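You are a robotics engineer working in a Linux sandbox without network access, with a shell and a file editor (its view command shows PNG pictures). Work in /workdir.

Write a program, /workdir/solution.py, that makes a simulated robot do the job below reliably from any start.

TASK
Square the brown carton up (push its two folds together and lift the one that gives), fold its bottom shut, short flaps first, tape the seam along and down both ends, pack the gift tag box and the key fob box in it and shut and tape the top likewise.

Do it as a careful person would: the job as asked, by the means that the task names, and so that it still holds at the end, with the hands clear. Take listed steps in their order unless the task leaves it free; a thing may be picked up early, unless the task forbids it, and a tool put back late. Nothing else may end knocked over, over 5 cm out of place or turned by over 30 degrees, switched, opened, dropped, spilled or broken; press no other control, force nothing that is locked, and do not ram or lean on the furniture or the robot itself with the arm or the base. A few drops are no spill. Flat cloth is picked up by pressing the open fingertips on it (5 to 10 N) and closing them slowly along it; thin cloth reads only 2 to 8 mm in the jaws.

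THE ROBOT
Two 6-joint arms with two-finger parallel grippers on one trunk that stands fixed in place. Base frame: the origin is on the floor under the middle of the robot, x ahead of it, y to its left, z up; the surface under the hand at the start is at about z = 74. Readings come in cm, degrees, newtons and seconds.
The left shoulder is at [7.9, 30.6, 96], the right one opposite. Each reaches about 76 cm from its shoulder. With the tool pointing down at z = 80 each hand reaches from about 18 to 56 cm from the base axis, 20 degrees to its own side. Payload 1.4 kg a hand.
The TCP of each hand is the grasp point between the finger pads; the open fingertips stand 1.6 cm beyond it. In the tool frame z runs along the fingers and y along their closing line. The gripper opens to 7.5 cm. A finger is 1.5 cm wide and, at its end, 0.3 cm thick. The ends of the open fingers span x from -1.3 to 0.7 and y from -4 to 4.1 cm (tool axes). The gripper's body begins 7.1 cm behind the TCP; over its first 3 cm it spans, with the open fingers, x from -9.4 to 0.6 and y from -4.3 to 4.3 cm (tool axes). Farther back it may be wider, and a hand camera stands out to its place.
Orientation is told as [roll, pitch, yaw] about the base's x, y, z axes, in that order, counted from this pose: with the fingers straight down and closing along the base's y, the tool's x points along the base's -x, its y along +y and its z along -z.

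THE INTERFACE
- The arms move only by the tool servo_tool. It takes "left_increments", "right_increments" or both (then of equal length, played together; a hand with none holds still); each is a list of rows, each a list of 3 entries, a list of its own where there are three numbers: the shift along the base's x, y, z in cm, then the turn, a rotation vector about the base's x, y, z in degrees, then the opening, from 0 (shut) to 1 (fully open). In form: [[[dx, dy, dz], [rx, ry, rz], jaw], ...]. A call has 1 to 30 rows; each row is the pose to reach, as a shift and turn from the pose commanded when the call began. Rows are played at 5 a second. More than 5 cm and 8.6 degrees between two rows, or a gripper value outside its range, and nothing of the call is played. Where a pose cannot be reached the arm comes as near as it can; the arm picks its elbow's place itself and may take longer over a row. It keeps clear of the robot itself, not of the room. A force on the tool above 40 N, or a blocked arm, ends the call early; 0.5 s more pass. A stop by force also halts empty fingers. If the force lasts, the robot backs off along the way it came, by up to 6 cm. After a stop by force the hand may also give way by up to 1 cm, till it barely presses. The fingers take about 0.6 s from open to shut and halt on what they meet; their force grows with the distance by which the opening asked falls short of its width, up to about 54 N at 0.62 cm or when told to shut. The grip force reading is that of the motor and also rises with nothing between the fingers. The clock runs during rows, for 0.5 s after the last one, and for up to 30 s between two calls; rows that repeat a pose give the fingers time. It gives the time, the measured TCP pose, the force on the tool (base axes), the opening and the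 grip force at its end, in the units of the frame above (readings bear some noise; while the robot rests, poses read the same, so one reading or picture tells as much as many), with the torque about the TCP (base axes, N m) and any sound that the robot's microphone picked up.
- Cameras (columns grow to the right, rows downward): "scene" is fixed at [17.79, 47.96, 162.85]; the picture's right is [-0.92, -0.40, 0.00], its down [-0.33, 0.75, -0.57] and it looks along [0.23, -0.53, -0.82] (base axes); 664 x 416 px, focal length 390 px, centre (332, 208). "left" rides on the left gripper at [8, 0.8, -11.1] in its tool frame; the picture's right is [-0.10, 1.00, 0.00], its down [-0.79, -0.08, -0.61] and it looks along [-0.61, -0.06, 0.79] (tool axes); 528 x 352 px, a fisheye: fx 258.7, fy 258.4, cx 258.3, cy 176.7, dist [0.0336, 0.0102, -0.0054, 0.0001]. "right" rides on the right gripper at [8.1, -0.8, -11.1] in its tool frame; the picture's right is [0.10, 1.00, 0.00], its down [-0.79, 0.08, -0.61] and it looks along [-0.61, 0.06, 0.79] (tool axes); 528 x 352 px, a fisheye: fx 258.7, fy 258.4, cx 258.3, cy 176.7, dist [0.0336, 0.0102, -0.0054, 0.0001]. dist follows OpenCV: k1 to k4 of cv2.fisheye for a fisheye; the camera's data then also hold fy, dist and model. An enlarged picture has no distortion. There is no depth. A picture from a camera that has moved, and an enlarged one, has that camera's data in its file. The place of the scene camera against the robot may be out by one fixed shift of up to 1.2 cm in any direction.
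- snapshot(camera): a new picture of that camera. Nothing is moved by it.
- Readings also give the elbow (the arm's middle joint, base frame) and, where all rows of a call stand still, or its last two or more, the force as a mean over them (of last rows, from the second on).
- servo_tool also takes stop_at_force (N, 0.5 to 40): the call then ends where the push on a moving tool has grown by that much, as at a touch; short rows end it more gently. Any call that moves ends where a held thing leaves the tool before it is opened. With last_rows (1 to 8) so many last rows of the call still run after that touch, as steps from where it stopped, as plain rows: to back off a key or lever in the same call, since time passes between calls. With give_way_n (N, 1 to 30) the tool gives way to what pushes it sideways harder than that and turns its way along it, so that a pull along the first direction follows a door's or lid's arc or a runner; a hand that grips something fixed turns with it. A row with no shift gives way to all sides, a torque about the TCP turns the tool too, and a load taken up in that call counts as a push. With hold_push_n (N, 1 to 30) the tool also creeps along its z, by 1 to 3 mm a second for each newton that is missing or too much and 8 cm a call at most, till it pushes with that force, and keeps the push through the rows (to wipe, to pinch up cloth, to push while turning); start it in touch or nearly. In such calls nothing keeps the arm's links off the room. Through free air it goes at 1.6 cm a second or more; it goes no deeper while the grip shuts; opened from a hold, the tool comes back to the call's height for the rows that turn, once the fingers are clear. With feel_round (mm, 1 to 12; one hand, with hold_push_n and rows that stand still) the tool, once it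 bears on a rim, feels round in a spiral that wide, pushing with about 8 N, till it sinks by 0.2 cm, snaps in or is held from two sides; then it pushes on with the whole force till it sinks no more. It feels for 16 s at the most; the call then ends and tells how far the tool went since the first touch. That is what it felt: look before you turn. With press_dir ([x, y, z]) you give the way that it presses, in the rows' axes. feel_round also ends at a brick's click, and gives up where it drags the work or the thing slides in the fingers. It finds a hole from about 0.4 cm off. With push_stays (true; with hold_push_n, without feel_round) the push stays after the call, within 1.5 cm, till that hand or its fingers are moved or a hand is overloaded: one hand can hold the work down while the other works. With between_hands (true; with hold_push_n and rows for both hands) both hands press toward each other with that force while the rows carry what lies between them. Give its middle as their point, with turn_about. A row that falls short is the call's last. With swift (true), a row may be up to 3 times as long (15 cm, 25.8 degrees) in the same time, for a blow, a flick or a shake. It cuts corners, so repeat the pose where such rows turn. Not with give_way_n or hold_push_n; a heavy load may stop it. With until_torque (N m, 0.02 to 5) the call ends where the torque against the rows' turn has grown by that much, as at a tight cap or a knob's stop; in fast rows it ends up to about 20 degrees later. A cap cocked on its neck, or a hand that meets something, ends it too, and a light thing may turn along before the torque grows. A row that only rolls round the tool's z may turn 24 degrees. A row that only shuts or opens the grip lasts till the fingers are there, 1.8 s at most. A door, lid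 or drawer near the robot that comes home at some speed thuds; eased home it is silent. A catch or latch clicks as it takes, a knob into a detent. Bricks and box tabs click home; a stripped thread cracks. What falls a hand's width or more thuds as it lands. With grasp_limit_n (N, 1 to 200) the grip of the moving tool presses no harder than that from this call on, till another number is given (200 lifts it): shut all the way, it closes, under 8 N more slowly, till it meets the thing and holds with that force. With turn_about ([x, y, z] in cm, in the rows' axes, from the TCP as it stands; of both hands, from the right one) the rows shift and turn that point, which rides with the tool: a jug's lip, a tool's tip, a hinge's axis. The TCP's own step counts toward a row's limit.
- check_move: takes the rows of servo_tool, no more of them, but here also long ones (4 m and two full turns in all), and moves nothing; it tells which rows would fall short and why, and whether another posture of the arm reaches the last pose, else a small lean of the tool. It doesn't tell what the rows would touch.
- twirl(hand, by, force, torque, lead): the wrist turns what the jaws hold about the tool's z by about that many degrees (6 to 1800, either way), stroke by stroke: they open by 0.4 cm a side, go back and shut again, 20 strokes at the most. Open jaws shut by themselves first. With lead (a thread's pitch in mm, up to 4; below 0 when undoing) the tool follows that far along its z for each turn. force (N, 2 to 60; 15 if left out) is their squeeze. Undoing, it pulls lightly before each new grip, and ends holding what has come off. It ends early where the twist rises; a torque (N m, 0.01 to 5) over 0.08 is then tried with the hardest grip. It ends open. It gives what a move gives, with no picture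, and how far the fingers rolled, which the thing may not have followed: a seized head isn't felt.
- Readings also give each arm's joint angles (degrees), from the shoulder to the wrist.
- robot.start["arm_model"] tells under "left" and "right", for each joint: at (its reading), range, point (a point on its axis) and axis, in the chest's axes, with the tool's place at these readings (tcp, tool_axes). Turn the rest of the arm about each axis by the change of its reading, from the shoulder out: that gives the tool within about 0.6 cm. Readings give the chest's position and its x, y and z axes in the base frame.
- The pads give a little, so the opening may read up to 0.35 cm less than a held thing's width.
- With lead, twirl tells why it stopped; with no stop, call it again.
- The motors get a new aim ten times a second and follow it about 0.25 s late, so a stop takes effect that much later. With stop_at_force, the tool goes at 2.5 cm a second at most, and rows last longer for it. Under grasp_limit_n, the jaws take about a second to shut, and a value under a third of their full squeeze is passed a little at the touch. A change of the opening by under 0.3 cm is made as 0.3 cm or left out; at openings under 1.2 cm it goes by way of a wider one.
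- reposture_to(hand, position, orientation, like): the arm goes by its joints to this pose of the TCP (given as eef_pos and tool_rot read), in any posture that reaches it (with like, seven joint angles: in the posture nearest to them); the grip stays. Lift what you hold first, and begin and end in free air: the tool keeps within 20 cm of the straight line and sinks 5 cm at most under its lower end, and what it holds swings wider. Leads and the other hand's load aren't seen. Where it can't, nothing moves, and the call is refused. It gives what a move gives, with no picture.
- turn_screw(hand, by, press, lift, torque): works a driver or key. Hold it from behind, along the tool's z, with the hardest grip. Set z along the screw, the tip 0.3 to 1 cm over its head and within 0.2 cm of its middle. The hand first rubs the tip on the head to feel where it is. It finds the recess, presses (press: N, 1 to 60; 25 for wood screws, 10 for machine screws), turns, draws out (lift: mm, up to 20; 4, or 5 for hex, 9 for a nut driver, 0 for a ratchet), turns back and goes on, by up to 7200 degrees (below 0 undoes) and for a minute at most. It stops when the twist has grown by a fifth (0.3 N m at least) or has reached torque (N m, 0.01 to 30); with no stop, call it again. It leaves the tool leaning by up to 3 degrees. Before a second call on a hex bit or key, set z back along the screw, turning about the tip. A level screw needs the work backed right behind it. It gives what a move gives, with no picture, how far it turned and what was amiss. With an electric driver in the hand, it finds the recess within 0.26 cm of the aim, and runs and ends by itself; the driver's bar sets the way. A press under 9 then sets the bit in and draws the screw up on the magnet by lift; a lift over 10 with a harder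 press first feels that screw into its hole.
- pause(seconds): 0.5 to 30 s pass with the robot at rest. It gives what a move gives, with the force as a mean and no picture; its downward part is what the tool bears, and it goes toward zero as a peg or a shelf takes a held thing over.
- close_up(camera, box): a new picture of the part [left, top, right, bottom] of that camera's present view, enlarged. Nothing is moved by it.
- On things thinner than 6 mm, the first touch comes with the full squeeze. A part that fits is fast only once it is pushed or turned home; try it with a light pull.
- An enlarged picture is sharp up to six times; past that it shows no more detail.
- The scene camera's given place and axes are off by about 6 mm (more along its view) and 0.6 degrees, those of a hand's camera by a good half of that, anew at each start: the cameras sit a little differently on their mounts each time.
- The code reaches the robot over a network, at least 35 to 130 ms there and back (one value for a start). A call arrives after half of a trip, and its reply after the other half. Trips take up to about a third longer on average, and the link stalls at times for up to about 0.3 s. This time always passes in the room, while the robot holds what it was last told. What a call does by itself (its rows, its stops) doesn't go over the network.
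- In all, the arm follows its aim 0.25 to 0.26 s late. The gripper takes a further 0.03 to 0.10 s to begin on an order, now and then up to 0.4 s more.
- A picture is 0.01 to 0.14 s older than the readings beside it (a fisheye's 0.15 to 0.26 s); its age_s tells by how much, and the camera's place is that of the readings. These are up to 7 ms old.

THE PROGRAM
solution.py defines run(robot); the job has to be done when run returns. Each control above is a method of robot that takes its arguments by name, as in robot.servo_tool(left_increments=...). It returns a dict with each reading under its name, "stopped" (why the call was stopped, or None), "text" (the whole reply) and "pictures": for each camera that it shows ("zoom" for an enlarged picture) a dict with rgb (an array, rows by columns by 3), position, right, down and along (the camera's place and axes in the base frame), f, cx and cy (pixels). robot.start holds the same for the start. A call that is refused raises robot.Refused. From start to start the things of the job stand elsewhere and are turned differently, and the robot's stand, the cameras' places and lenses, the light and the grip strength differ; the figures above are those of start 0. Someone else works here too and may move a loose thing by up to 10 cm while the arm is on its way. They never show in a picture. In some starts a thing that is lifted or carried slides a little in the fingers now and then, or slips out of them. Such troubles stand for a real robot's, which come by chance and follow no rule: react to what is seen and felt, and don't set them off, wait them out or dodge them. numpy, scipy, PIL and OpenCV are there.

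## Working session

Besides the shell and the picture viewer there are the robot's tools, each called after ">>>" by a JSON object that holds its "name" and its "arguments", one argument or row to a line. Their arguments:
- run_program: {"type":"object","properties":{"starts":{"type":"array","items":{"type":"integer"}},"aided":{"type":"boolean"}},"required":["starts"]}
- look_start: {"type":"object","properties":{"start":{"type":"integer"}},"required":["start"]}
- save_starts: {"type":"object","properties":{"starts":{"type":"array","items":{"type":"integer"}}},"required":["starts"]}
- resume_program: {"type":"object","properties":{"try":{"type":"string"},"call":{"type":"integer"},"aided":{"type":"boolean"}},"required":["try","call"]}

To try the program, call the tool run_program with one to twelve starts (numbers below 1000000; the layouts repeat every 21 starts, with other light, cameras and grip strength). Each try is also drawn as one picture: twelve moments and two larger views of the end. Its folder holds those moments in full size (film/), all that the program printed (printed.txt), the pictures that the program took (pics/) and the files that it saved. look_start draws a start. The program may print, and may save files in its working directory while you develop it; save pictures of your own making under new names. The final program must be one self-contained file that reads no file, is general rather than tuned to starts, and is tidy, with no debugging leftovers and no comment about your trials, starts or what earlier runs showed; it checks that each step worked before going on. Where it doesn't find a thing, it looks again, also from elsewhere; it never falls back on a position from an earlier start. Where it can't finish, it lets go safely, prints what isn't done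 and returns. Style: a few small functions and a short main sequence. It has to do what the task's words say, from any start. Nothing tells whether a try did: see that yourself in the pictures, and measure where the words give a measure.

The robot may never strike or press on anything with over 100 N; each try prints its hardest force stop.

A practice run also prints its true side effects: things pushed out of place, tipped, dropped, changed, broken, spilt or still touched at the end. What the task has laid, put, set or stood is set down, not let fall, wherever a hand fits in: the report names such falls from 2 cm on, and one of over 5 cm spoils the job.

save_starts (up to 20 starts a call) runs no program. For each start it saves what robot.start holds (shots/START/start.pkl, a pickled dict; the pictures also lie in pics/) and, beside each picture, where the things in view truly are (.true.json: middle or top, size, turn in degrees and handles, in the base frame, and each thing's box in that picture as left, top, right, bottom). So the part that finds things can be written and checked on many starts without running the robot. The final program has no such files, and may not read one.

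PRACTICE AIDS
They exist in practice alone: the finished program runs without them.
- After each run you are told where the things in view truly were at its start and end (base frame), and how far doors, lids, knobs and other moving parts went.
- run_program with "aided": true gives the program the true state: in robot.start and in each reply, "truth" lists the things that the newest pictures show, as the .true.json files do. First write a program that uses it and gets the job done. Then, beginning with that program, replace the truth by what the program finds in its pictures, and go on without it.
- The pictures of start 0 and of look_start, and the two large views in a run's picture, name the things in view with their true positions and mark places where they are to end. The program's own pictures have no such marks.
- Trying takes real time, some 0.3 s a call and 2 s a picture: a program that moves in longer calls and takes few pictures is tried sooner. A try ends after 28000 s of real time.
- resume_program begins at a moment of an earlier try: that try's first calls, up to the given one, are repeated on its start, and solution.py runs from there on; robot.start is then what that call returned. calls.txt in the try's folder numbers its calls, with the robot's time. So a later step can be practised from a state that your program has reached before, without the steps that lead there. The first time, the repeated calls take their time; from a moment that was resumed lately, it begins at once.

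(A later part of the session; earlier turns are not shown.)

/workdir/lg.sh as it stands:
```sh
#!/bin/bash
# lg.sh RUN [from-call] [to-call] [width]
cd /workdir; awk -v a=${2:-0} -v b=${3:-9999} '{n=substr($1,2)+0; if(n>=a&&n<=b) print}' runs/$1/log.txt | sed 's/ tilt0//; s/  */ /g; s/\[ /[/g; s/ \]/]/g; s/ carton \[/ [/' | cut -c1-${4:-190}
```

>>> {"name": "run_program", "arguments": {
  "starts": [58,59,52],
  "aided": true
}}

```text
start 58: the program ran to its end; ended at 178 s after 99 calls; force stops 0; side effects: none; picture: runs/129_start58/film.png
truly, at the start (base frame, cm): brown carton middle [39.5, -4.8, 74.2], turned -89.0 degrees; gift tag box middle [51.8, 11.9, 77.7], turned -81.0 degrees; brown carton inside top [35.0, -4.8, 81.8], turned -89.0 degrees; key fob box middle [34.3, 26.5, 77.0], turned -155.0 degrees; blue tape gun middle [43.1, -43.8, 76.9], turned 17.0 degrees; brown carton right bottom flap middle [31.2, -23.4, 74.4], turned to -0.0 degrees (shut 90.0, open 0.0); brown carton back bottom flap middle [30.7, -19.9, 75.1], turned to 0.0 degrees (shut 90.0, open 0.0); brown carton left bottom flap middle [31.0, -1.4, 74.8], turned to 0.0 degrees (shut 90.0, open 0.0); brown carton left wall middle [39.4, -1.3, 74.8], turned to 2.0 degrees (shut 90.0, open 0.0); brown carton back wall middle [39.6, -19.8, 75.1], turned to 178.0 degrees (shut 90.0, open 0.0); brown carton front bottom flap middle [30.6, -4.9, 74.2], turned to 0.0 degrees (shut 90.0, open 0.0); brown carton left top flap middle [47.9, -1.2, 74.8], turned to 0.0 degrees (shut 90.0, open 0.0); brown carton back top flap middle [48.5, -19.7, 75.1], turned to 0.0 degrees (shut 90.0, open 0.0); brown carton front top flap middle [48.4, -4.7, 74.2], turned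 to 0.0 degrees (shut 90.0, open 0.0)
truly, at the end (base frame, cm): brown carton middle [39.5, -4.8, 74.2], turned -89.0 degrees; gift tag box middle [51.8, 11.9, 77.7], turned -81.0 degrees; brown carton inside top [35.0, -4.8, 81.8], turned -89.0 degrees; key fob box middle [34.3, 26.5, 77.0], turned -155.0 degrees; blue tape gun middle [46.7, -57.3, 76.9], turned -99.0 degrees; brown carton right top flap middle [48.1, -23.2, 74.4], turned to -0.0 degrees (shut 90.0, open 0.0); brown carton back top flap middle [48.5, -19.7, 75.1], turned to 0.0 degrees (shut 90.0, open 0.0); brown carton right bottom flap middle [31.2, -23.4, 74.4], turned to -0.0 degrees (shut 90.0, open 0.0); brown carton back wall middle [39.6, -19.8, 75.1], turned to 178.0 degrees (shut 90.0, open 0.0); brown carton back bottom flap middle [30.7, -19.9, 75.1], turned to 0.0 degrees (shut 90.0, open 0.0); pink cloth middle [84.7, -51.2, 75.5], its own corners [[77.7, -47.3, 74.1], [74.2, -53.0, 75.0], [93.9, -53.7, 74.1], [91.3, -41.3, 74.1]], 30% lying open; brown carton left bottom flap middle [31.0, -1.4, 74.8], turned to 0.0 degrees (shut 90.0, open 0.0); leaflet middle [76.2, -18.5, 87.3], turned -82.0 degrees
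truly, parts that move: brown carton right bottom flap turns from 90 (shut) to 0 (open) degrees: -0 at the start, -0 to -0 on the way, -0 at the end; brown carton back bottom flap turns from 90 (shut) to 0 (open) degrees: 0 at the start, 0 to 0 on the way, 0 at the end; brown carton left bottom flap turns from 90 (shut) to 0 (open) degrees: 0 at the start, 0 to 0 on the way, 0 at the end; brown carton left wall turns from 90 (shut) to 0 (open) degrees: 2 at the start, 2 to 2 on the way, 2 at the end; brown carton back wall turns from 90 (shut) to 0 (open) degrees: 178 at the start, 178 to 178 on the way, 178 at the end; brown carton front bottom flap turns from 90 (shut) to 0 (open) degrees: 0 at the start, 0 to 0 on the way, 0 at the end; brown carton left top flap turns from 90 (shut) to 0 (open) degrees: 0 at the start, 0 to 0 on the way, 0 at the end; brown carton back top flap turns from 90 (shut) to 0 (open) degrees: 0 at the start, 0 to 0 on the way, 0 at the end
[99] Done.

start 59: the program ran to its end; ended at 182 s after 105 calls; force stops 0; side effects: none; picture: runs/129_start59/film.png
truly, at the start (base frame, cm): brown carton middle [47.9, -5.7, 74.2], turned -85.0 degrees; gift tag box middle [53.7, 12.8, 77.7], turned -113.0 degrees; brown carton inside top [43.4, -6.2, 81.8], turned -85.0 degrees; key fob box middle [55.2, 25.8, 77.0], turned -150.0 degrees; brown carton front bottom flap middle [39.0, -6.6, 74.2], turned to 0.0 degrees (shut 90.0, open 0.0); brown carton left bottom flap middle [39.1, -3.0, 74.8], turned to 0.0 degrees (shut 90.0, open 0.0); brown carton back bottom flap middle [40.5, -21.5, 75.1], turned to 0.0 degrees (shut 90.0, open 0.0); brown carton right bottom flap middle [41.2, -25.0, 74.4], turned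 to -0.0 degrees (shut 90.0, open 0.0); brown carton left wall middle [47.6, -2.2, 74.8], turned to 2.0 degrees (shut 90.0, open 0.0); brown carton back wall middle [49.3, -20.7, 75.1], turned to 178.0 degrees (shut 90.0, open 0.0); brown carton right wall middle [49.6, -24.2, 74.4], turned to 2.0 degrees (shut 90.0, open 0.0); brown carton left top flap middle [56.0, -1.4, 74.8], turned to 0.0 degrees (shut 90.0, open 0.0); brown carton front top flap middle [56.7, -4.9, 74.2], turned to 0.0 degrees (shut 90.0, open 0.0); brown carton back top flap middle [58.1, -19.8, 75.1], turned to 0.0 degrees (shut 90.0, open 0.0)
truly, at the end (base frame, cm): brown carton middle [47.9, -5.7, 74.2], turned -85.0 degrees; gift tag box middle [53.7, 12.8, 77.7], turned -113.0 degrees; brown carton inside top [43.4, -6.2, 81.8], turned -85.0 degrees; key fob box middle [55.2, 25.8, 77.0], turned -150.0 degrees; blue tape gun middle [47.9, -56.7, 76.9], turned -99.0 degrees; brown carton right bottom flap middle [41.2, -25.0, 74.4], turned to -0.0 degrees (shut 90.0, open 0.0); brown carton right wall middle [49.6, -24.2, 74.4], turned to 2.0 degrees (shut 90.0, open 0.0); brown carton right top flap middle [58.1, -23.4, 74.4], turned to -0.0 degrees (shut 90.0, open 0.0); brown carton back bottom flap middle [40.5, -21.5, 75.1], turned to 0.0 degrees (shut 90.0, open 0.0); brown carton back wall middle [49.3, -20.7, 75.1], turned to 178.0 degrees (shut 90.0, open 0.0); brown carton back top flap middle [58.1, -19.8, 75.1], turned to 0.0 degrees (shut 90.0, open 0.0)
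truly, parts that move: brown carton front bottom flap turns from 90 (shut) to 0 (open) degrees: 0 at the start, 0 to 0 on the way, 0 at the end; brown carton left bottom flap turns from 90 (shut) to 0 (open) degrees: 0 at the start, 0 to 0 on the way, 0 at the end; brown carton back bottom flap turns from 90 (shut) to 0 (open) degrees: 0 at the start, 0 to 0 on the way, 0 at the end; brown carton right bottom flap turns from 90 (shut) to 0 (open) degrees: -0 at the start, -0 to -0 on the way, -0 at the end; brown carton left wall turns from 90 (shut) to 0 (open) degrees: 2 at the start, 2 to 2 on the way, 2 at the end; brown carton back wall turns from 90 (shut) to 0 (open) degrees: 178 at the start, 178 to 178 on the way, 178 at the end; brown carton right wall turns from 90 (shut) to 0 (open) degrees: 2 at the start, 2 to 2 on the way, 2 at the end; brown carton left top flap turns from 90 (shut) to 0 (open) degrees: 0 at the start, 0 to 0 on the way, 0 at the end
[105] Done.

start 52: the program ran to its end; ended at 178 s after 96 calls; force stops 0; side effects: none; picture: runs/129_start52/film.png
truly, at the start (base frame, cm): brown carton middle [45.4, -6.0, 74.2], turned -45.0 degrees; gift tag box middle [55.5, 14.9, 77.7], turned -72.0 degrees; brown carton inside top [42.3, -9.1, 81.8], turned -45.0 degrees; key fob box middle [39.4, 26.7, 77.0], turned 91.0 degrees; brown carton left bottom flap middle [36.9, -9.5, 74.8], turned to 0.0 degrees (shut 90.0, open 0.0); brown carton front bottom flap middle [39.1, -12.2, 74.2], turned to 0.0 degrees (shut 90.0, open 0.0); brown carton left wall middle [43.0, -3.5, 74.8], turned to 2.0 degrees (shut 90.0, open 0.0); brown carton back bottom flap middle [49.7, -22.9, 75.1], turned to 0.0 degrees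 (shut 90.0, open 0.0); brown carton left top flap middle [49.0, 2.5, 74.8], turned to 0.0 degrees (shut 90.0, open 0.0); brown carton front top flap middle [51.8, 0.3, 74.2], turned to 0.0 degrees (shut 90.0, open 0.0); brown carton back wall middle [56.0, -16.6, 75.1], turned to 178.0 degrees (shut 90.0, open 0.0); brown carton back top flap middle [62.3, -10.4, 75.1], turned to 0.0 degrees (shut 90.0, open 0.0)
truly, at the end (base frame, cm): brown carton middle [45.4, -6.0, 74.2], turned -45.0 degrees; gift tag box middle [55.5, 14.9, 77.7], turned -72.0 degrees; brown carton inside top [42.3, -9.1, 81.8], turned -45.0 degrees; key fob box middle [39.4, 26.7, 77.0], turned 91.0 degrees; blue tape gun middle [47.5, -57.6, 76.9], turned -99.0 degrees; brown carton right bottom flap middle [52.4, -25.1, 74.4], turned to -0.0 degrees (shut 90.0, open 0.0); brown carton back bottom flap middle [49.7, -22.9, 75.1], turned to 0.0 degrees (shut 90.0, open 0.0); brown carton back wall middle [56.0, -16.6, 75.1], turned to 178.0 degrees (shut 90.0, open 0.0); brown carton front bottom flap middle [39.1, -12.2, 74.2], turned to 0.0 degrees (shut 90.0, open 0.0)
truly, parts that move: brown carton left bottom flap turns from 90 (shut) to 0 (open) degrees: 0 at the start, 0 to 0 on the way, 0 at the end; brown carton front bottom flap turns from 90 (shut) to 0 (open) degrees: 0 at the start, 0 to 0 on the way, 0 at the end; brown carton left wall turns from 90 (shut) to 0 (open) degrees: 2 at the start, 2 to 2 on the way, 2 at the end; brown carton back bottom flap turns from 90 (shut) to 0 (open) degrees: 0 at the start, 0 to 0 on the way, 0 at the end; brown carton left top flap turns from 90 (shut) to 0 (open) degrees: 0 at the start, 0 to 0 on the way, 0 at the end; brown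 carton front top flap turns from 90 (shut) to 0 (open) degrees: 0 at the start, 0 to 0 on the way, 0 at the end; brown carton back wall turns from 90 (shut) to 0 (open) degrees: 178 at the start, 178 to 178 on the way, 178 at the end; brown carton back top flap turns from 90 (shut) to 0 (open) degrees: 0 at the start, 0 to 0 on the way, 0 at the end
[96] Done.
```

```bash
cd /workdir && ls && cat b.sh && wc -l prog/* && ./lg.sh 129_start58 | tail -60
```

```text
b.sh
dev
dry.py
dry2.sh
exp
fit2.py
fit3.py
fitcam.py
last.sh
lg.sh
log.txt
mk.sh
mont.py
pic.py
pics
pr.sh
prog
reg.sh
rs.sh
runs
shots
sm.sh
solution.py
src
start0
td.py
tmp
#!/bin/bash
# b.sh [hook.py ...] : solution.py = prog/*.py + hooks
cd /workdir; cat prog/*.py > solution.py
for f in "$@"; do cat "$f" >> solution.py; done
python3 -m pyflakes solution.py 2>/dev/null; python3 -c "compile(open('solution.py').read(),'s','exec')"
  290 prog/a_model.py
  232 prog/b_rig.py
  270 prog/c_see.py
  150 prog/d_handle.py
  500 prog/e_carton.py
   83 prog/f_main.py
 1525 total
[0 0s] ===== prep
[34 43s] calib 0.93 L[0.5 1.1 -0.1 -1. -0.4 -0.1 -0. 0.2 -0.3] R[-1.1 -0.1 0.8 3.1 1.6 0.1 0. -0.2 -0.3] [39.6 -12.1 -89.9] err [0.1 0.2 -0.4] z74.6 th2 
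[37 48s] find<find_things #0 57/0.97 d10.1 gun [34.1 -48.2 17.4] err [-0.6 -0. 0.4] z76.9 U
[40 54s] find<find_things #1 119/0.88 d0.1 gun [34.1 -48.3 18.] err [-0.6 -0.1 1.] z76.9 U
[43 58s] find<find_things #2 49/0.98 d0.8 tag [51.9 12. 7.9] err [0.1 0.1 -1.1] z77.7
[46 61s] find<find_things #3 56/0.92 d1.4 fob [34.2 26.6 -61.7] err [-0.1 0.1 3.3] z77.0
[52 71s] confirm<take #4 79/0.99 d0.9 gun [33.3 -48.8 17.7] err [-1.4 -0.6 0.7] z76.9 U
[60 89s] relocate<prep #5 81/1.00 d0.8 gun [46.5 -46.6 -100.9] err [-0.5 0.3 0.1] z76.9 U
[63 91s] confirm<take #6 92/0.99 d0.2 gun [46.5 -46.3 -100.7] err [-0.5 0.6 0.3] z76.9 U
[64 94s] gun before grip 0 200 handle in tool [-1.4 0.5 0.8] centre [-8. 2.3 7.4] phi 45 gap 5.28 force 0.0 tilt 0 foot [74.0, 79.8]
[65 96s] gun after grip 0 200 handle in tool [-1.4 0.5 0.7] centre [-8.1 2.2 7.3] phi 45 gap 2.17 force 52.7 tilt 0 foot [74.0, 79.9]
[67 103s] gun before grip 0 7 handle in tool [-1.5 0.3 0.9] centre [-8.1 2. 7.6] phi 45 gap 2.17 force 53.2 tilt 90 foot [75.1, 107.1]
[68 104s] gun after grip 0 7 handle in tool [-1.4 0.3 0.9] centre [-7.9 1.8 7.7] phi 46 gap 2.2 force 6.9 tilt 90 foot [75.1, 107.0]
[69 110s] gun before grip 0 200 handle in tool [1.5 0.3 2.5] centre [9.4 2.1 7.3] phi 149 gap 2.23 force 7.9 tilt 85 foot [74.2, 106.8]
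[70 111s] gun after grip 0 200 handle in tool [1.5 0.3 2.6] centre [9.6 2.2 7.3] phi 150 gap 2.17 force 52.9 tilt 85 foot [74.1, 106.7]
[73 123s] gun before grip 0.49333333333333335 200 handle in tool [1.4 -0.4 2.3] centre [9.3 1.3 7.2] phi 148 gap 2.17 force 52.7 tilt 176 foot [72.7, 80.9]
[74 125s] gun after grip 0.49333333333333335 200 handle in tool [1.4 -0.6 2.5] centre [9.4 1.1 7.4] phi 149 gap 3.67 force 0.1 tilt 176 foot [72.7, 80.8]
[77 128s] ===== park
[80 131s] find<is_ready #7 50/0.66 d1.3 gun [46.6 -47.7 -99.7] err [-0.6 -0.3 0.3] tilt176 z76.1 O
[84 140s] confirm<take #8 65/0.94 d0.6 gun [46.6 -47.1 -99.8] err [-0.6 0.3 0.2] tilt176 z76.1 O
[85 143s] gun before grip 0 200 handle in tool [-0.6 0.5 1.1] centre [-7.7 -1.3 7.3] phi 41 gap 5.28 force 0.1 tilt 176 foot [72.7, 80.8]
[86 145s] gun after grip 0 200 handle in tool [-0.7 0.5 1.] centre [-7.6 -1.4 7.1] phi 41 gap 2.17 force 53.7 tilt 176 foot [72.7, 80.8]
[88 152s] gun before grip 0 7 handle in tool [-0.5 0.3 1.2] centre [-7.1 -1.5 7.8] phi 45 gap 2.17 force 52.9 tilt 91 foot [75.2, 107.4]
[89 153s] gun after grip 0 7 handle in tool [-0.5 0.4 1.2] centre [-7.2 -1.5 7.8] phi 44 gap 2.2 force 6.6 tilt 91 foot [75.2, 107.4]
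[90 158s] gun before grip 0 200 handle in tool [1.9 0.3 1.6] centre [9.3 -1.2 7.3] phi 143 gap 2.2 force 7.0 tilt 102 foot [73.9, 106.9]
[91 160s] gun after grip 0 200 handle in tool [1.9 0.3 1.4] centre [9.5 -1.2 7.] phi 144 gap 2.17 force 51.7 tilt 100 foot [73.9, 106.9]
[94 172s] gun before grip 0.49333333333333335 200 handle in tool [1.9 -0.3 1.3] centre [9.5 -2.1 6.7] phi 145 gap 2.17 force 51.8 tilt 1 foot [74.0, 80.1]
[95 174s] gun after grip 0.49333333333333335 200 handle in tool [1.8 0. 1.4] centre [9.4 -1.7 6.8] phi 145 gap 3.67 force 0.0 tilt 0 foot [74.0, 79.8]
[99 178s] find<is_ready #9 80/0.91 d1.4 gun [45.9 -48.3 -98.6] err [-0.6 -0.5 0.4] z76.9 U
[99 178s] Done.
```

```bash
cd /workdir && cat prog/e_carton.py
```

```text
# ---------------------------------------------------------------- squaring the carton and turning it over

SQUARING, MIDDLE, CREASING = vec(39, -7.5, -90), vec(42.5, -1, 90), vec(51.5, -19.5, 97.5)
TAPING, STAGING, GUN_REST = vec(45.2, -2.2, 163), vec(43, 21, 0), vec(47, -46, -102)
TUBES = [Form("lying", 72), Form("lying", 40)]


def lay_out(rig, distance, angle):
    """Lays the flat carton in the middle, as nearly as that."""
    carton = rig.carton
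    for _ in tries("lay the carton in the middle", lambda: near(carton.pose, SQUARING, distance, angle), 5):
        with careful(rig):
            if length(carton.pose[:2] - SQUARING[:2]) > 5:
                rig.left.travel(rig.left.home)
                slide(rig, carton, vec(*SQUARING[:2], carton.pose[2]), {rig.right: 0})
            else:
                slide(rig, carton, SQUARING, {rig.left: -13, rig.right: 13})
        find(carton, rig.arms)


def leaning(arm, C, tip, lean=35, push=NONE):
    """Shut fingers that lean outward, with their flat side toward a fold."""
    return fingertip(tip, rot(C.V, -arm.side * lean) @ aim(C.azimuth + 90, 0), 0, push)


def meet_folds(rig, C, height):
    """Sets the left tip on the table at the left fold, and the right one that much higher at the right fold."""
    def beside(arm, gap, z, push=0):
        return leaning(arm, C, C(-arm.side * (HALF_LENGTH + HALF_WIDTH + gap), 0, level[arm] + z), push=-Z * push)
    level = dict.fromkeys(rig.arms, 0.0)
    rig.travel({arm: beside(arm, 1.7, 9) for arm in rig.arms})
    confirm(rig.carton, rig.arms)
    rig.both(beside, (1.7, 1.5), step=2)
    rig.both(beside, (1.7, 0), (1.7, 0, 5), step=.5)
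    wanted = {rig.left: rig.left.tip()[2] + .1, rig.right: rig.right.tip()[2] + height}
    level = {arm: z - TABLE for arm, z in wanted.items()}
    rig.both(beside, (1.7, .4), (1.7, 0), step=.5)
    for gap in np.linspace(1.5, -.6, 12):
        rig.both(beside, (gap, 0))
        level = {arm: level[arm] + .7 * (z - arm.tip()[2]) for arm, z in wanted.items()}


def push_folds(rig, height):
    """Pushes the folds together, lifts the right one and leads it past the upright, as the card springs back."""
    def arc(arm, angle, force, left_lean=35, right_lean=35, radius=15):
        tip = hinge + (C.U * cos(angle) + Z * sin(angle)) * radius
        push = unit(tip - foot) * force
        return leaning(arm, C, foot, left_lean, push - 2 * Z) if arm.side > 0 else leaning(arm, C, tip, right_lean, -push)
    C = Frame(rig.carton.pose)
    meet_folds(rig, C, height)
    foot, hinge, pace = rig.left.tip(), rig.right.tip() - C.U * 15, {"step": .7, "turn": 4}
    rig.both(arc, (0, 6), (5, 15), **pace)
    rig.both(arc, (5, 22), **pace)
    rig.both(arc, (8, 18), (12, 8, 35, 31), (18, 6, 35, 27), (30, 5, 35, 20), **pace)
    if abs(length(rig.right.tip() - rig.left.tip() + foot - hinge) - 15) > .6:
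        rig.both(arc, (15, 4), (0, 2), **pace)
        raise Failed("the fold doesn't give")
    rig.both(arc, (45, 4, 35, 15), (60, 3, 35, 10), (75, 3, 40, 10), (90, 3, 45, 10),
             *((angle, 0, 58, angle / 3 - 20, 14.3) for angle in (90, 100, 110, 120, 130, 138)), **pace)
    rig.call("pause", seconds=12)
    rig.both(arc, *((angle, 0, 58, max(10, angle / 3 - 20), 14.3) for angle in range(130, 50, -10)), step=1.2)
    rig.move({rig.left: [leaning(rig.left, C, foot - C.U * 3 + Z * z, 58) for z in (1, 6)],
              rig.right: [arc(rig.right, angle, 0, 58, 10, 16.5) for angle in (55, 50)]}, step=1.5)
    rig.carton.pose, rig.carton.form = vec(*C(-5.7, 0, 0)[:2], C.azimuth), TUBES[0]


def square_up(rig):
    carton = rig.carton
    for attempt in tries("square the carton up", lambda: carton.form.shear > 45):
        check(carton.form == FLAT, "the carton is only half open")
        lay_out(rig, 1.5, 3.5)
        with careful(rig):
            push_folds(rig, (.75, .8, .68, .78)[attempt])
        find(carton, rig.arms, [*TUBES, FLAT])


Quarter = namedtuple("Quarter", "across beyond half below ahead way jaw stagger start end")
# The line between the hands: its angle to the carton and how far beyond the middle it lies, so that gravity helps;
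# half the carton's width along it; how far below and ahead of it the edge is that must clear the table; the way
# round; the opening; how much higher the left hand is, which shears an open tube till all fingertips bear on it;
# and where the line is before and after.
QUARTERS = {
    "lying": Quarter(0, 0, HALF_LENGTH, HALF_WIDTH + CARD, HALF_HEIGHT + FLAP, 1, .85, 1.4, vec(40, -2.5, 90), MIDDLE),
    "standing": Quarter(90, 3.8, HALF_WIDTH, 12, HALF_LENGTH + 4.15, -1, .2, 0, vec(49, -2, 90), vec(44, -2, 90)),
    "on end": Quarter(90, 3.8, HALF_WIDTH, HALF_LENGTH + CARD, HALF_HEIGHT + 4.1, -1, .2, 0, vec(47.2, -2, 90),
                      vec(44.5, -2, 90))}


def shifted(pose, u, v):
    return vec(*Frame(pose)(u, v, 0)[:2], pose[2])


def squeeze_line(carton, quarter):
    return shifted((*carton.pose[:2], wrap(carton.pose[2] + quarter.across, 90, 180)), 0, -quarter.beyond)


def clamping(arm, quarter, F, turned, pitch, tilt, gap, force):
    """The two fingertips of a hand on a wall of the carton, when it has turned that far, or a gap off it."""
    tip = F(arm.side * (quarter.half + CARD + gap), 0, 0) + rot(F.U, turned) @ Z * quarter.stagger * (arm.side > 0)
    R = rot(F.U, pitch) @ aim(F.azimuth + 90 + 90 * arm.side, tilt)
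    return Goal(tip - R @ vec(-.6, 0, 1.6), R, quarter.jaw, [(tip, F.U * arm.side * force)])


def centre(rig, quarter):
    """Takes the carton between both hands, as level as they can be, and slides it straight in front of the robot."""
    def way(arm, tilt, pitch):
        stages = [(start, 4, 0), (start, 1, 0), *((pose, 0, 6.5) for pose in between(start, end)), (end, 0, 0), (end, 4, 0)]
        return [clamping(arm, quarter, Frame(pose, quarter.below + .5), 0, pitch, tilt, *stage) for pose, *stage in stages]

    def best_way(arm):
        options = (way(arm, *hold) for hold in product((77, 68, 55, 40), pitches))
        return max(options, key=lambda goals: min(2, arm.slack(goals), 2 * arm.room(goals, quarter.jaw, carton).min()))
    carton, start, end = rig.carton, squeeze_line(rig.carton, quarter), quarter.start
    pitches = (-45, -30) if quarter.stagger else (10, -13, -35)
    ways = {arm: best_way(arm) for arm in rig.arms}
    rig.travel({arm: way[0] for arm, way in ways.items()})
    confirm(carton, rig.arms)
    rig.move(ways, step=.8)
    carton.pose = vec(*shifted(end, 0, quarter.beyond)[:2], carton.pose[2] + end[2] - start[2])


def tumbling(arm, quarter):
    """The way of one hand as the two squeeze the carton and give it a quarter turn about the line between them."""
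    def clamp(twist, share, lift, gap, force):
        height = quarter.below * cos(90 * share) + quarter.ahead * sin(90 * share) + lift
        F, pitch = Frame(start + (end - start) * share, height), twist + quarter.way * (share - .5) * (86 - 5 * gap)
        return clamping(arm, quarter, F, quarter.way * 90 * share, pitch, 76.5 - 3 * gap, gap, force)
    start, end = squeeze_line(arm.rig.carton, quarter), quarter.end
    stages = [(0, 0, 4, 0), (0, 0, 1.5, 0), (0, 0, 0, 7.5), *((share, 1.3, 0, 6) for share in np.linspace(0, 1, 7)),
              (1, -.1, 0, 6), (1, 0, 0, 0), (1, 0, 1, 0), (1, 0, 4, 0)]
    return max(([clamp(twist, *stage) for stage in stages] for twist in range(-39, 4, 3)), key=arm.slack)


def tumble(rig, ways):
    rig.travel({arm: way[0] for arm, way in ways.items()})
    confirm(rig.carton, rig.arms)
    for first, last, step in ((1, 3, .7), (3, 10, .8), (10, 13, .5), (13, 14, 1.5)):
        rig.move({arm: way[first:last] for arm, way in ways.items()}, step=step, turn=4)


def turn_to(rig, form, azimuth):
    """Gives the carton the quarter turn that leads to a form."""
    carton, before = rig.carton, rig.carton.form
    quarter = QUARTERS[before.stance]
    for _ in tries("turn the carton", lambda: carton.form.stance == form.stance, 6):
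        with careful(rig):
            ways = {arm: tumbling(arm, quarter) for arm in rig.arms}
            within_reach = all(arm.slack(way) > 1 for arm, way in ways.items())
            if within_reach and near(squeeze_line(carton, quarter), quarter.start, 3, 8):
                tumble(rig, ways)
                carton.pose, carton.form = vec(*quarter.end[:2], azimuth), form
            else:
                centre(rig, quarter)
        find(carton, rig.arms, [before, form])


# ---------------------------------------------------------------- folding the flaps

Pinch = namedtuple("Pinch", "side tilt deep")
FAR_END, NEAR_END = Pinch(-1, 74, 2.2), Pinch(1, 77, 1.9)


def seam(carton, pose=None):
    """The frame of the seam: U runs along it, at the height of the long flaps' hinges."""
    return Frame(carton.pose if pose is None else pose, carton.form.solids[0].centre[2] + HALF_HEIGHT)


def fold_of(carton, pinch):
    return carton.form.near if pinch.side > 0 else carton.form.far


def pinching(C, pinch, fold, out=0.0, lift=0.0, jaw=None):
    """The left hand on a long flap, reaching in from its end, or that far out beyond its edge."""
    Q = rot(C.U, pinch.side * fold)
    R = Q @ aim(C.azimuth + 180, pinch.tilt)
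    on_flap = vec(HALF_LENGTH - .3 - pinch.deep, pinch.side * CARD / 2, 5 + out)
    return Goal(C(0, pinch.side * HALF_WIDTH, lift) + Q @ C.axes @ on_flap - R @ Z * 1.6, R, jaw)


def take_flap(rig, pinch, loose=True):
    """Pinches a long flap; the carton is loose unless the right hand rests in it."""
    left, carton, fold = rig.left, rig.carton, fold_of(rig.carton, pinch)
    left.travel(pinching(seam(carton), pinch, fold, out=5, jaw=.5))
    if loose:
        confirm(carton, rig.arms)
    left.move(*(pinching(seam(carton), pinch, fold, out) for out in (4.5, 0)))
    left.grip(0)
    check(.12 < left.gap() < .6, "the flap isn't in the fingers")


def leave_flap(rig, pinch):
    rig.left.grip(.45)
    rig.left.move(pinching(seam(rig.carton), pinch, fold_of(rig.carton, pinch), out=4.5), step=1.5)


def dragging(carton, pinch, goal):
    poses, fold = between(carton.pose, goal), fold_of(carton, pinch)
    return [pinching(seam(carton, pose), pinch, fold, lift=.4) for pose in poses] + [pinching(seam(carton, goal), pinch, fold)]


def drag_by_flap(rig, pinch, goal):
    rig.left.move(*dragging(rig.carton, pinch, goal), step=1.2, turn=5)
    rig.carton.pose = goal.copy()


def place_carton(rig, goal, distance=1.5, angle=4):
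    """Slides the open carton to a pose by one of its long flaps."""
    def ease(pinch):
        goals = [pinching(seam(carton), pinch, fold_of(carton, pinch), out=5), *dragging(carton, pinch, goal)]
        return min(rig.left.slack(goals) / 8, rig.left.room(goals, 0, carton).min() / 2, 1)
    carton = rig.carton
    for _ in tries("put the carton in its place", lambda: near(carton.pose, goal, distance, angle)):
        with careful(rig):
            rig.right.travel(rig.right.home)
            middles = [Pinch(side, tilt, 8) for tilt in (45, 55) for side in (-1, 1)]
            pinch = max([*(middles if carton.form.far < 12 else ()), NEAR_END, FAR_END], key=ease)
            take_flap(rig, pinch)
            drag_by_flap(rig, pinch, goal)
            leave_flap(rig, pinch)
        find(carton, rig.arms)


def on_short_flap(arm, C, fold, radius, tilt, load=1.0, v=0.0):
    """A fingertip on the short flap of the arm's side, pushing as hard as the crease resists."""
    force = load * ((.14 * fold + 2.7) / radius + (fold > 85)) * (fold > 0)
    out, face = Z * cos(fold) - C.U * arm.side * sin(fold), Z * sin(fold) + C.U * arm.side * cos(fold)
    tip = C(arm.side * HALF_LENGTH, v, -CARD) + out * radius + face * CARD
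    return fingertip(tip, aim(C.azimuth - 90 - arm.side * (93 - tilt / 4), tilt), 0, -face * force)


def shows_gap(view, carton):
    """Whether the dark gap between the short flaps is in sight; a flap that stands up would hide it."""
    C = seam(carton)
    lines = np.array([np.linspace(C(u, -4, -CARD), C(u, 4, -CARD), 9) for u in (1.2, 7)])
    gap, flap = np.median(sample(view.rgb.min(2), view.project(lines)), axis=1)
    return gap < .6 * flap


def fold_short_flaps(rig, packed):
    """Bends the short flaps far in, so that they stay flat; over the boxes the right one is only held down."""
    def stages(arm, *steps):
        return [on_short_flap(arm, C, *step, v=2.5 * packed) for step in steps]
    carton, C, held = rig.carton, seam(rig.carton), (95, 5, 32)
    rig.travel({arm: stages(arm, (-35, 9, 55))[0] for arm in rig.arms})
    confirm(carton, rig.arms)
    flat = [(-20, 6.5, 55), (0, 6, 55), (20, 6, 55), (40, 6, 50), (60, 5.5, 45), (90, 5.5, 36)]
    beyond = [(110, 5.5, 30), (135, 5.5, 22), (150, 6, 15), (167, 6.3, 12)]
    back = [(150, 6, 15, .8), (135, 5.5, 22, .6), (110, 5.5, 30, .3), (95, 5, 36, .3)]
    rig.move({rig.left: stages(rig.left, *flat, *beyond),
              rig.right: stages(rig.right, *flat, *([held] * 4 if packed else beyond))})
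    rig.call("pause", seconds=1)
    rig.move({rig.left: stages(rig.left, *back), rig.right: stages(rig.right, *([held] * 4 if packed else back))})
    rig.left.move(*stages(rig.left, (85, 5.5, 36, 0), (40, 7, 38, 0), (-10, 11, 45, 0)), step=1.5)
    check(any(shows_gap(view, carton) for view in islice(survey(rig.left, carton), 2)), "a short flap has sprung up")
    carton.form = carton.form._replace(short=98)


def crease(rig, pinch, folds):
    """Rolls the pinched flap about its hinge."""
    rig.left.move(*(pinching(seam(rig.carton), pinch, fold) for fold in folds))
    rig.carton.form = rig.carton.form._replace(**{"near" if pinch.side > 0 else "far": folds[-1]})


def set_crease(rig, pinch):
    """Bends the pinched flap flat, so that it stays leaning in, and tells whether it went all the way."""
    crease(rig, pinch, (45, 60, 72, 85))
    flat = length(rig.left.pose()[0] - pinching(seam(rig.carton), pinch, 85).p) < 2.5
    rig.call("pause", seconds=5)
    crease(rig, pinch, (70, 55, 43))
    return flat


def fold_far_flap(rig, packed):
    """Folds the short flaps in and creases the far flap, which then keeps them down."""
    carton, creased = rig.carton, False
    for _ in tries("fold the short flaps and the far one", lambda: creased and carton.form.far > 25):
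        place_carton(rig, MIDDLE, 2, 4)
        with careful(rig):
            caught = carton.form.far > 25
            if not caught:
                fold_short_flaps(rig, packed)
            take_flap(rig, FAR_END, loose=caught)
            crease(rig, FAR_END, (15, 32))
            back_off(rig.right, 9)
            rig.right.travel(rig.right.home)
            drag_by_flap(rig, FAR_END, CREASING)
            creased = set_crease(rig, FAR_END)
            leave_flap(rig, FAR_END)
        find(carton, rig.arms, [carton.form._replace(far=fold) for fold in (40, 5)])


def fold_near_flap(rig):
    """Creases the near flap, holding it so near its end that the fingers pass the far one."""
    carton, creased = rig.carton, False
    for attempt in tries("crease the near flap", lambda: creased and carton.form.near > 25):
        pinch = NEAR_END._replace(deep=NEAR_END.deep + (0, -.5, .5, -.8)[attempt])
        with careful(rig):
            rig.right.travel(rig.right.home)
            take_flap(rig, pinch)
            drag_by_flap(rig, pinch, CREASING)
            crease(rig, pinch, (15, 30))
            creased = set_crease(rig, pinch)
            if creased:
                drag_by_flap(rig, pinch, TAPING)
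            leave_flap(rig, pinch)
        find(carton, rig.arms, [carton.form._replace(near=fold) for fold in (40, 5)])


# ---------------------------------------------------------------- taping and packing

WALL, TOP = HALF_LENGTH + 1.45, 1.5  # where the roller's axis is as it runs on an end wall and on the top


def rolling(gun, grasp, C, u, z, slope, push=NONE):
    """The right hand with the gun's roller at a place of the seam, and its handle at a slope toward U."""
    frame = Frame(NONE)
    frame.axes = np.column_stack([-C.U * cos(slope) - Z * sin(slope), Z * cos(slope) - C.U * sin(slope), C.V])
    frame.origin = C(u, 0, z) - frame.axes @ ROLLER
    return holding(gun, grasp, frame, (C(u, 0, z), -push))


def taping_grasp(rig):
    """The grasp on the gun's handle that leaves the arm most play at both ends of the carton."""
    def play(grasp):
        ends = (-WALL - 2.5, -4.6, 87), (-WALL, TOP, 87), (WALL, -5.8, 44, -C.U * 6), (WALL + 2.5, -5.5, 44)
        return rig.right.slack([rolling(rig.gun, grasp, C, *end) for end in ends])
    C = seam(rig.carton)
    return max(((vec(3, 0, 2.4), aim(0, tilt, 180)) for tilt in range(0, 19, 3)), key=play)


def astride(C, u, z, gap, push=NONE):
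    """The left hand with one fingertip on each long flap."""
    return fingertip(C(u, 0, z), aim(C.azimuth + 180, np.interp(z, (1, 9), (24, 36))), gap / OPENING, push)


def backing(C, z, press=0):
    """A left fingertip on the far part of the top, beside the seam."""
    return fingertip(C(-2.5, -4.8, z), aim(-60, 32), 0, -Z * press)


def shut_flaps(rig):
    """Presses both long flaps down with the left hand, which stays on them."""
    carton, C = rig.carton, seam(rig.carton)
    rig.right.travel(rig.right.home)
    rig.left.travel(astride(C, 3.5, 10, 7.5))
    confirm(carton, rig.arms)
    stages = (5, 7.5, 0), (3, 7.5, 5), (2, 6.5, 10), (1, 5, 15), (.4, 3, 20)
    rig.left.move(*(astride(seam(carton), 3, z, gap, -Z * force) for z, gap, force in stages), step=.7)
    check(abs(C.of(rig.left.tip())[2]) < 1.2, "the long flaps don't go down")
    find(carton, [rig.right], [carton.form._replace(far=90, near=90)], spans=(4, 4, 14))


def fetch_gun(rig):
    """Brings the gun to the carton's far end, and tells how well it still looks as it did when it was gripped."""
    right, gun, grasp = rig.right, rig.gun, taping_grasp(rig)
    take(right, gun, grasp)
    before = right.look().evidence[gun.colour] > 0
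    right.move(holding(gun, grasp, Frame(gun.pose, 5)))
    right.travel(rolling(gun, grasp, seam(rig.carton), -WALL - 2.5, -4.4, 87))
    after = (right.look().evidence[gun.colour] > 0) & (cv2.dilate(np.uint8(before), np.ones((31, 31))) > 0)
    return (before & after).sum() / max((before | after).sum(), 1)


def roll(rig, *stages, step=.5):
    """Leads the gun's roller through stages and tells what was heard: tape rips off the roll and snaps when cut."""
    rig.heard = []
    rig.right.move(*(rolling(rig.gun, rig.right.grasp, seam(rig.carton), *stage) for stage in stages), step=step)
    return rig.heard


def roller(rig):
    return seam(rig.carton).of(held_frame(rig.right)(*ROLLER))


def run_tape(rig):
    """Rolls the tape up the far end, along the seam and down the near end, while the left hand holds the carton."""
    C, left = seam(rig.carton), rig.left
    inward, down, outward = C.U * 6, -Z * 6.5, -C.U * 7
    farther = roll(rig, (-WALL - .4, -4.4, 87), (-WALL, -4.4, 87, inward), (-WALL, -4.2, 87, inward))
    wall = np.clip(roller(rig)[0], -WALL - .5, -WALL + 1.2)
    farther += roll(rig, (wall, -1.2, 87, inward), (wall, -.7, 87, inward / 3), (wall, .5, 87, inward / 4))
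    check("rip" in farther, "the tape doesn't take")
    top = roll(rig, (wall, 1.5, 87), (wall + .8, 2, 87), (wall + 2.1, 1.8, 87), (wall + 2.2, TOP, 87, down))
    check(roller(rig)[2] > .1, "the roller hasn't come over the far edge")
    top += roll(rig, (-7.5, TOP, 87, down))
    left.move(astride(C, 3.5, -.2, 3, -Z * 8), astride(C, 3.5, -.2, 3), astride(C, 4.5, 1.5, 3), astride(C, 14, 4, 3))
    left.travel(fingertip(C(12, -22, 10), aim(-60, 35)))
    top += roll(rig, (-3, TOP, 76, down), (4, TOP, 50, down), (10.2, TOP, 44, down))
    left.travel(backing(C, 3))
    left.move(*(backing(C, .3, press) for press in (0, 20)), step=.8)
    top += roll(rig, (10.3, TOP, 44), (11.8, 1.7, 44), (WALL + .6, .8, 44), (WALL + .8, -.4, 44), (WALL + .5, -1.9, 44))
    nearer = roll(rig, (WALL, -1.9, 44, outward)) + roll(rig, (WALL, -4.6, 44, outward))
    nearer += roll(rig, (WALL, -4.6 - np.clip(roller(rig)[2] + 4.6, 0, 1.6), 44, outward))
    roll(rig, (WALL, -4.8, 44), (WALL + 2.5, -5, 44), step=.8)
    left.move(*(backing(C, z) for z in (.3, 3)))
    left.travel(left.home)
    roll(rig, (WALL + 5, -4, 60), (WALL + 8, -1, 75), (WALL + 8, 4, 75), step=1.2)
    return all(part.count("rip") >= least and "snap" not in part for part, least in ((farther, 2), (top, 9), (nearer, 2)))


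def shows_tape(view, carton):
    """Whether the seam is more strongly coloured than the card on both sides of it."""
    C, saturation = seam(carton), cv2.cvtColor(view.rgb, cv2.COLOR_RGB2HSV)[..., 1]
    lines = np.array([np.linspace(C(-9, v, CARD), C(9, v, CARD), 10) for v in (0, -5, 5)])
    middle, *sides = np.median(sample(saturation, view.project(lines)), axis=1)
    return middle > 1.35 * max(sides)


def turn_over(rig):
    """Lets the overturned gun hang from a light grip while the hand swings over its handle to its other side."""
    def hanging(tilt):
        frame = Frame((40, -38, .7 * tilt - 170), 27)
        frame.axes = frame.axes @ rot(X, 8) @ rot(Y, 90)
        return holding(gun, (place, aim(0, tilt)), frame)
    right, gun, place = rig.right, rig.gun, vec(-1, 0, 2.2)
    take(right, gun, (place, aim(0, 45)))
    right.move(holding(gun, right.grasp, Frame(gun.pose, 5)))
    right.travel(hanging(45))
    right.grip(0, 7)
    right.move(*(hanging(tilt) for tilt in range(45, 156, 10)))
    right.grip(0)
    gun.form, right.grasp = UPRIGHT, (vec(-1.5, 0, 2.9), aim(0, 35, 180))
    lay_back(right)


def park_gun(rig):
    """Lays the gun in its resting place, the right way up, wherever it has come down."""
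    def is_ready():
        find(gun, arms, [UPRIGHT, OVERTURNED], spans=(25, 25, 180))
        return near(gun.pose, GUN_REST, 4, 10, gun.period) and gun.form is UPRIGHT
    gun, arms, stopover = rig.gun, [rig.right], vec(43, -45, 0)
    for _ in tries("lay the tape gun ready", is_ready, 7):
        with careful(rig):
            if near(gun.pose, GUN_REST, 4, 10, gun.period):
                turn_over(rig)
            elif plan_shift(rig, gun, arms, [GUN_REST, stopover]):
                relocate(rig, gun, arms, [GUN_REST], [stopover], tolerance=4)
            else:
                slide(rig, gun, shifted((52, -43, gun.pose[2]), -13, 0), {rig.right: 13}, 5.7, 42, 11)


def tape_shut(rig):
    """Shuts the long flaps and tapes them."""
    carton, heard, seen = rig.carton, False, False
    shut, ajar = carton.form._replace(far=90, near=90), carton.form
    for attempt in tries("tape the seam", lambda: heard and seen, 7):
        if min(carton.form.far, carton.form.near) < 75:
            place_carton(rig, TAPING, 2, 6)
        with careful(rig):
            shut_flaps(rig)
            check(fetch_gun(rig) > .85 - .05 * attempt, "the tape gun has slid in the fingers")
            heard = run_tape(rig)
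            lay_back(rig.right)
        park_gun(rig)
        seen = any(shows_tape(view, carton) for view in find(carton, rig.arms, [shut, ajar]))
        if seen:
            carton.form = shut


def lower_in(rig, box, grasp, v, way):
    """Lifts the held box over the flaps and sets it in the carton; the way has (u, height, lean, pitch)."""
    def at(u, height, lean, pitch):
        frame = Frame((*C(u, v, 0)[:2], C.azimuth - 90), height)
        frame.axes = rot(C.V, lean) @ rot(C.U, -pitch) @ frame.axes
        return frame
    left, C = rig.left, Frame(rig.carton.pose)
    frames = [Frame(box.pose, 3), at(20, 12, 0, 6), at(19, 22, 0, 14), at(*way[0])]
    left.move(*(holding(box, grasp, frame) for frame in frames), step=2)
    left.move(*(holding(box, grasp, at(*stage)) for stage in way[1:]), grasping(grasp, at(*way[-1])), step=.8)
    check(abs(left.gap() - box.width) < .6, f"the {box.name} has slipped")
    check(length(left.pose()[0] - grasping(grasp, at(*way[-1])).p) < 1.6, f"the {box.name} doesn't go in")
    left.held = None
    rig.things.remove(box)
    left.grip((box.width + .8) / OPENING)
    left.move(*(grasping(grasp, at(*stage)) for stage in way[-2::-1]), step=1.5)


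def stage(rig, box):
    """Sets the box beside the carton's end. If no hand fits round the box, the carton is drawn away first."""
    find(box, [rig.left])
    try:
        relocate(rig, box, [rig.left], [STAGING], tolerance=3)
    except Failed:
        place_carton(rig, CREASING, 4, 15)
        find(box, [rig.left])
        relocate(rig, box, [rig.left], [STAGING], tolerance=3)
    place_carton(rig, MIDDLE, 2, 5)
    box.pose[2] = wrap(box.pose[2], 0, 180)


def pack(rig, box, off_centre, tilt, v, way):
    grasp = Z * (box.height + .1) - X * off_centre, aim(0, tilt)
    for _ in tries(f"pack the {box.name}", lambda: box not in rig.things):
        stage(rig, box)
        with careful(rig):
            take(rig.left, box, grasp)
            lower_in(rig, box, grasp, v, way)
        find(rig.carton, rig.arms)
```

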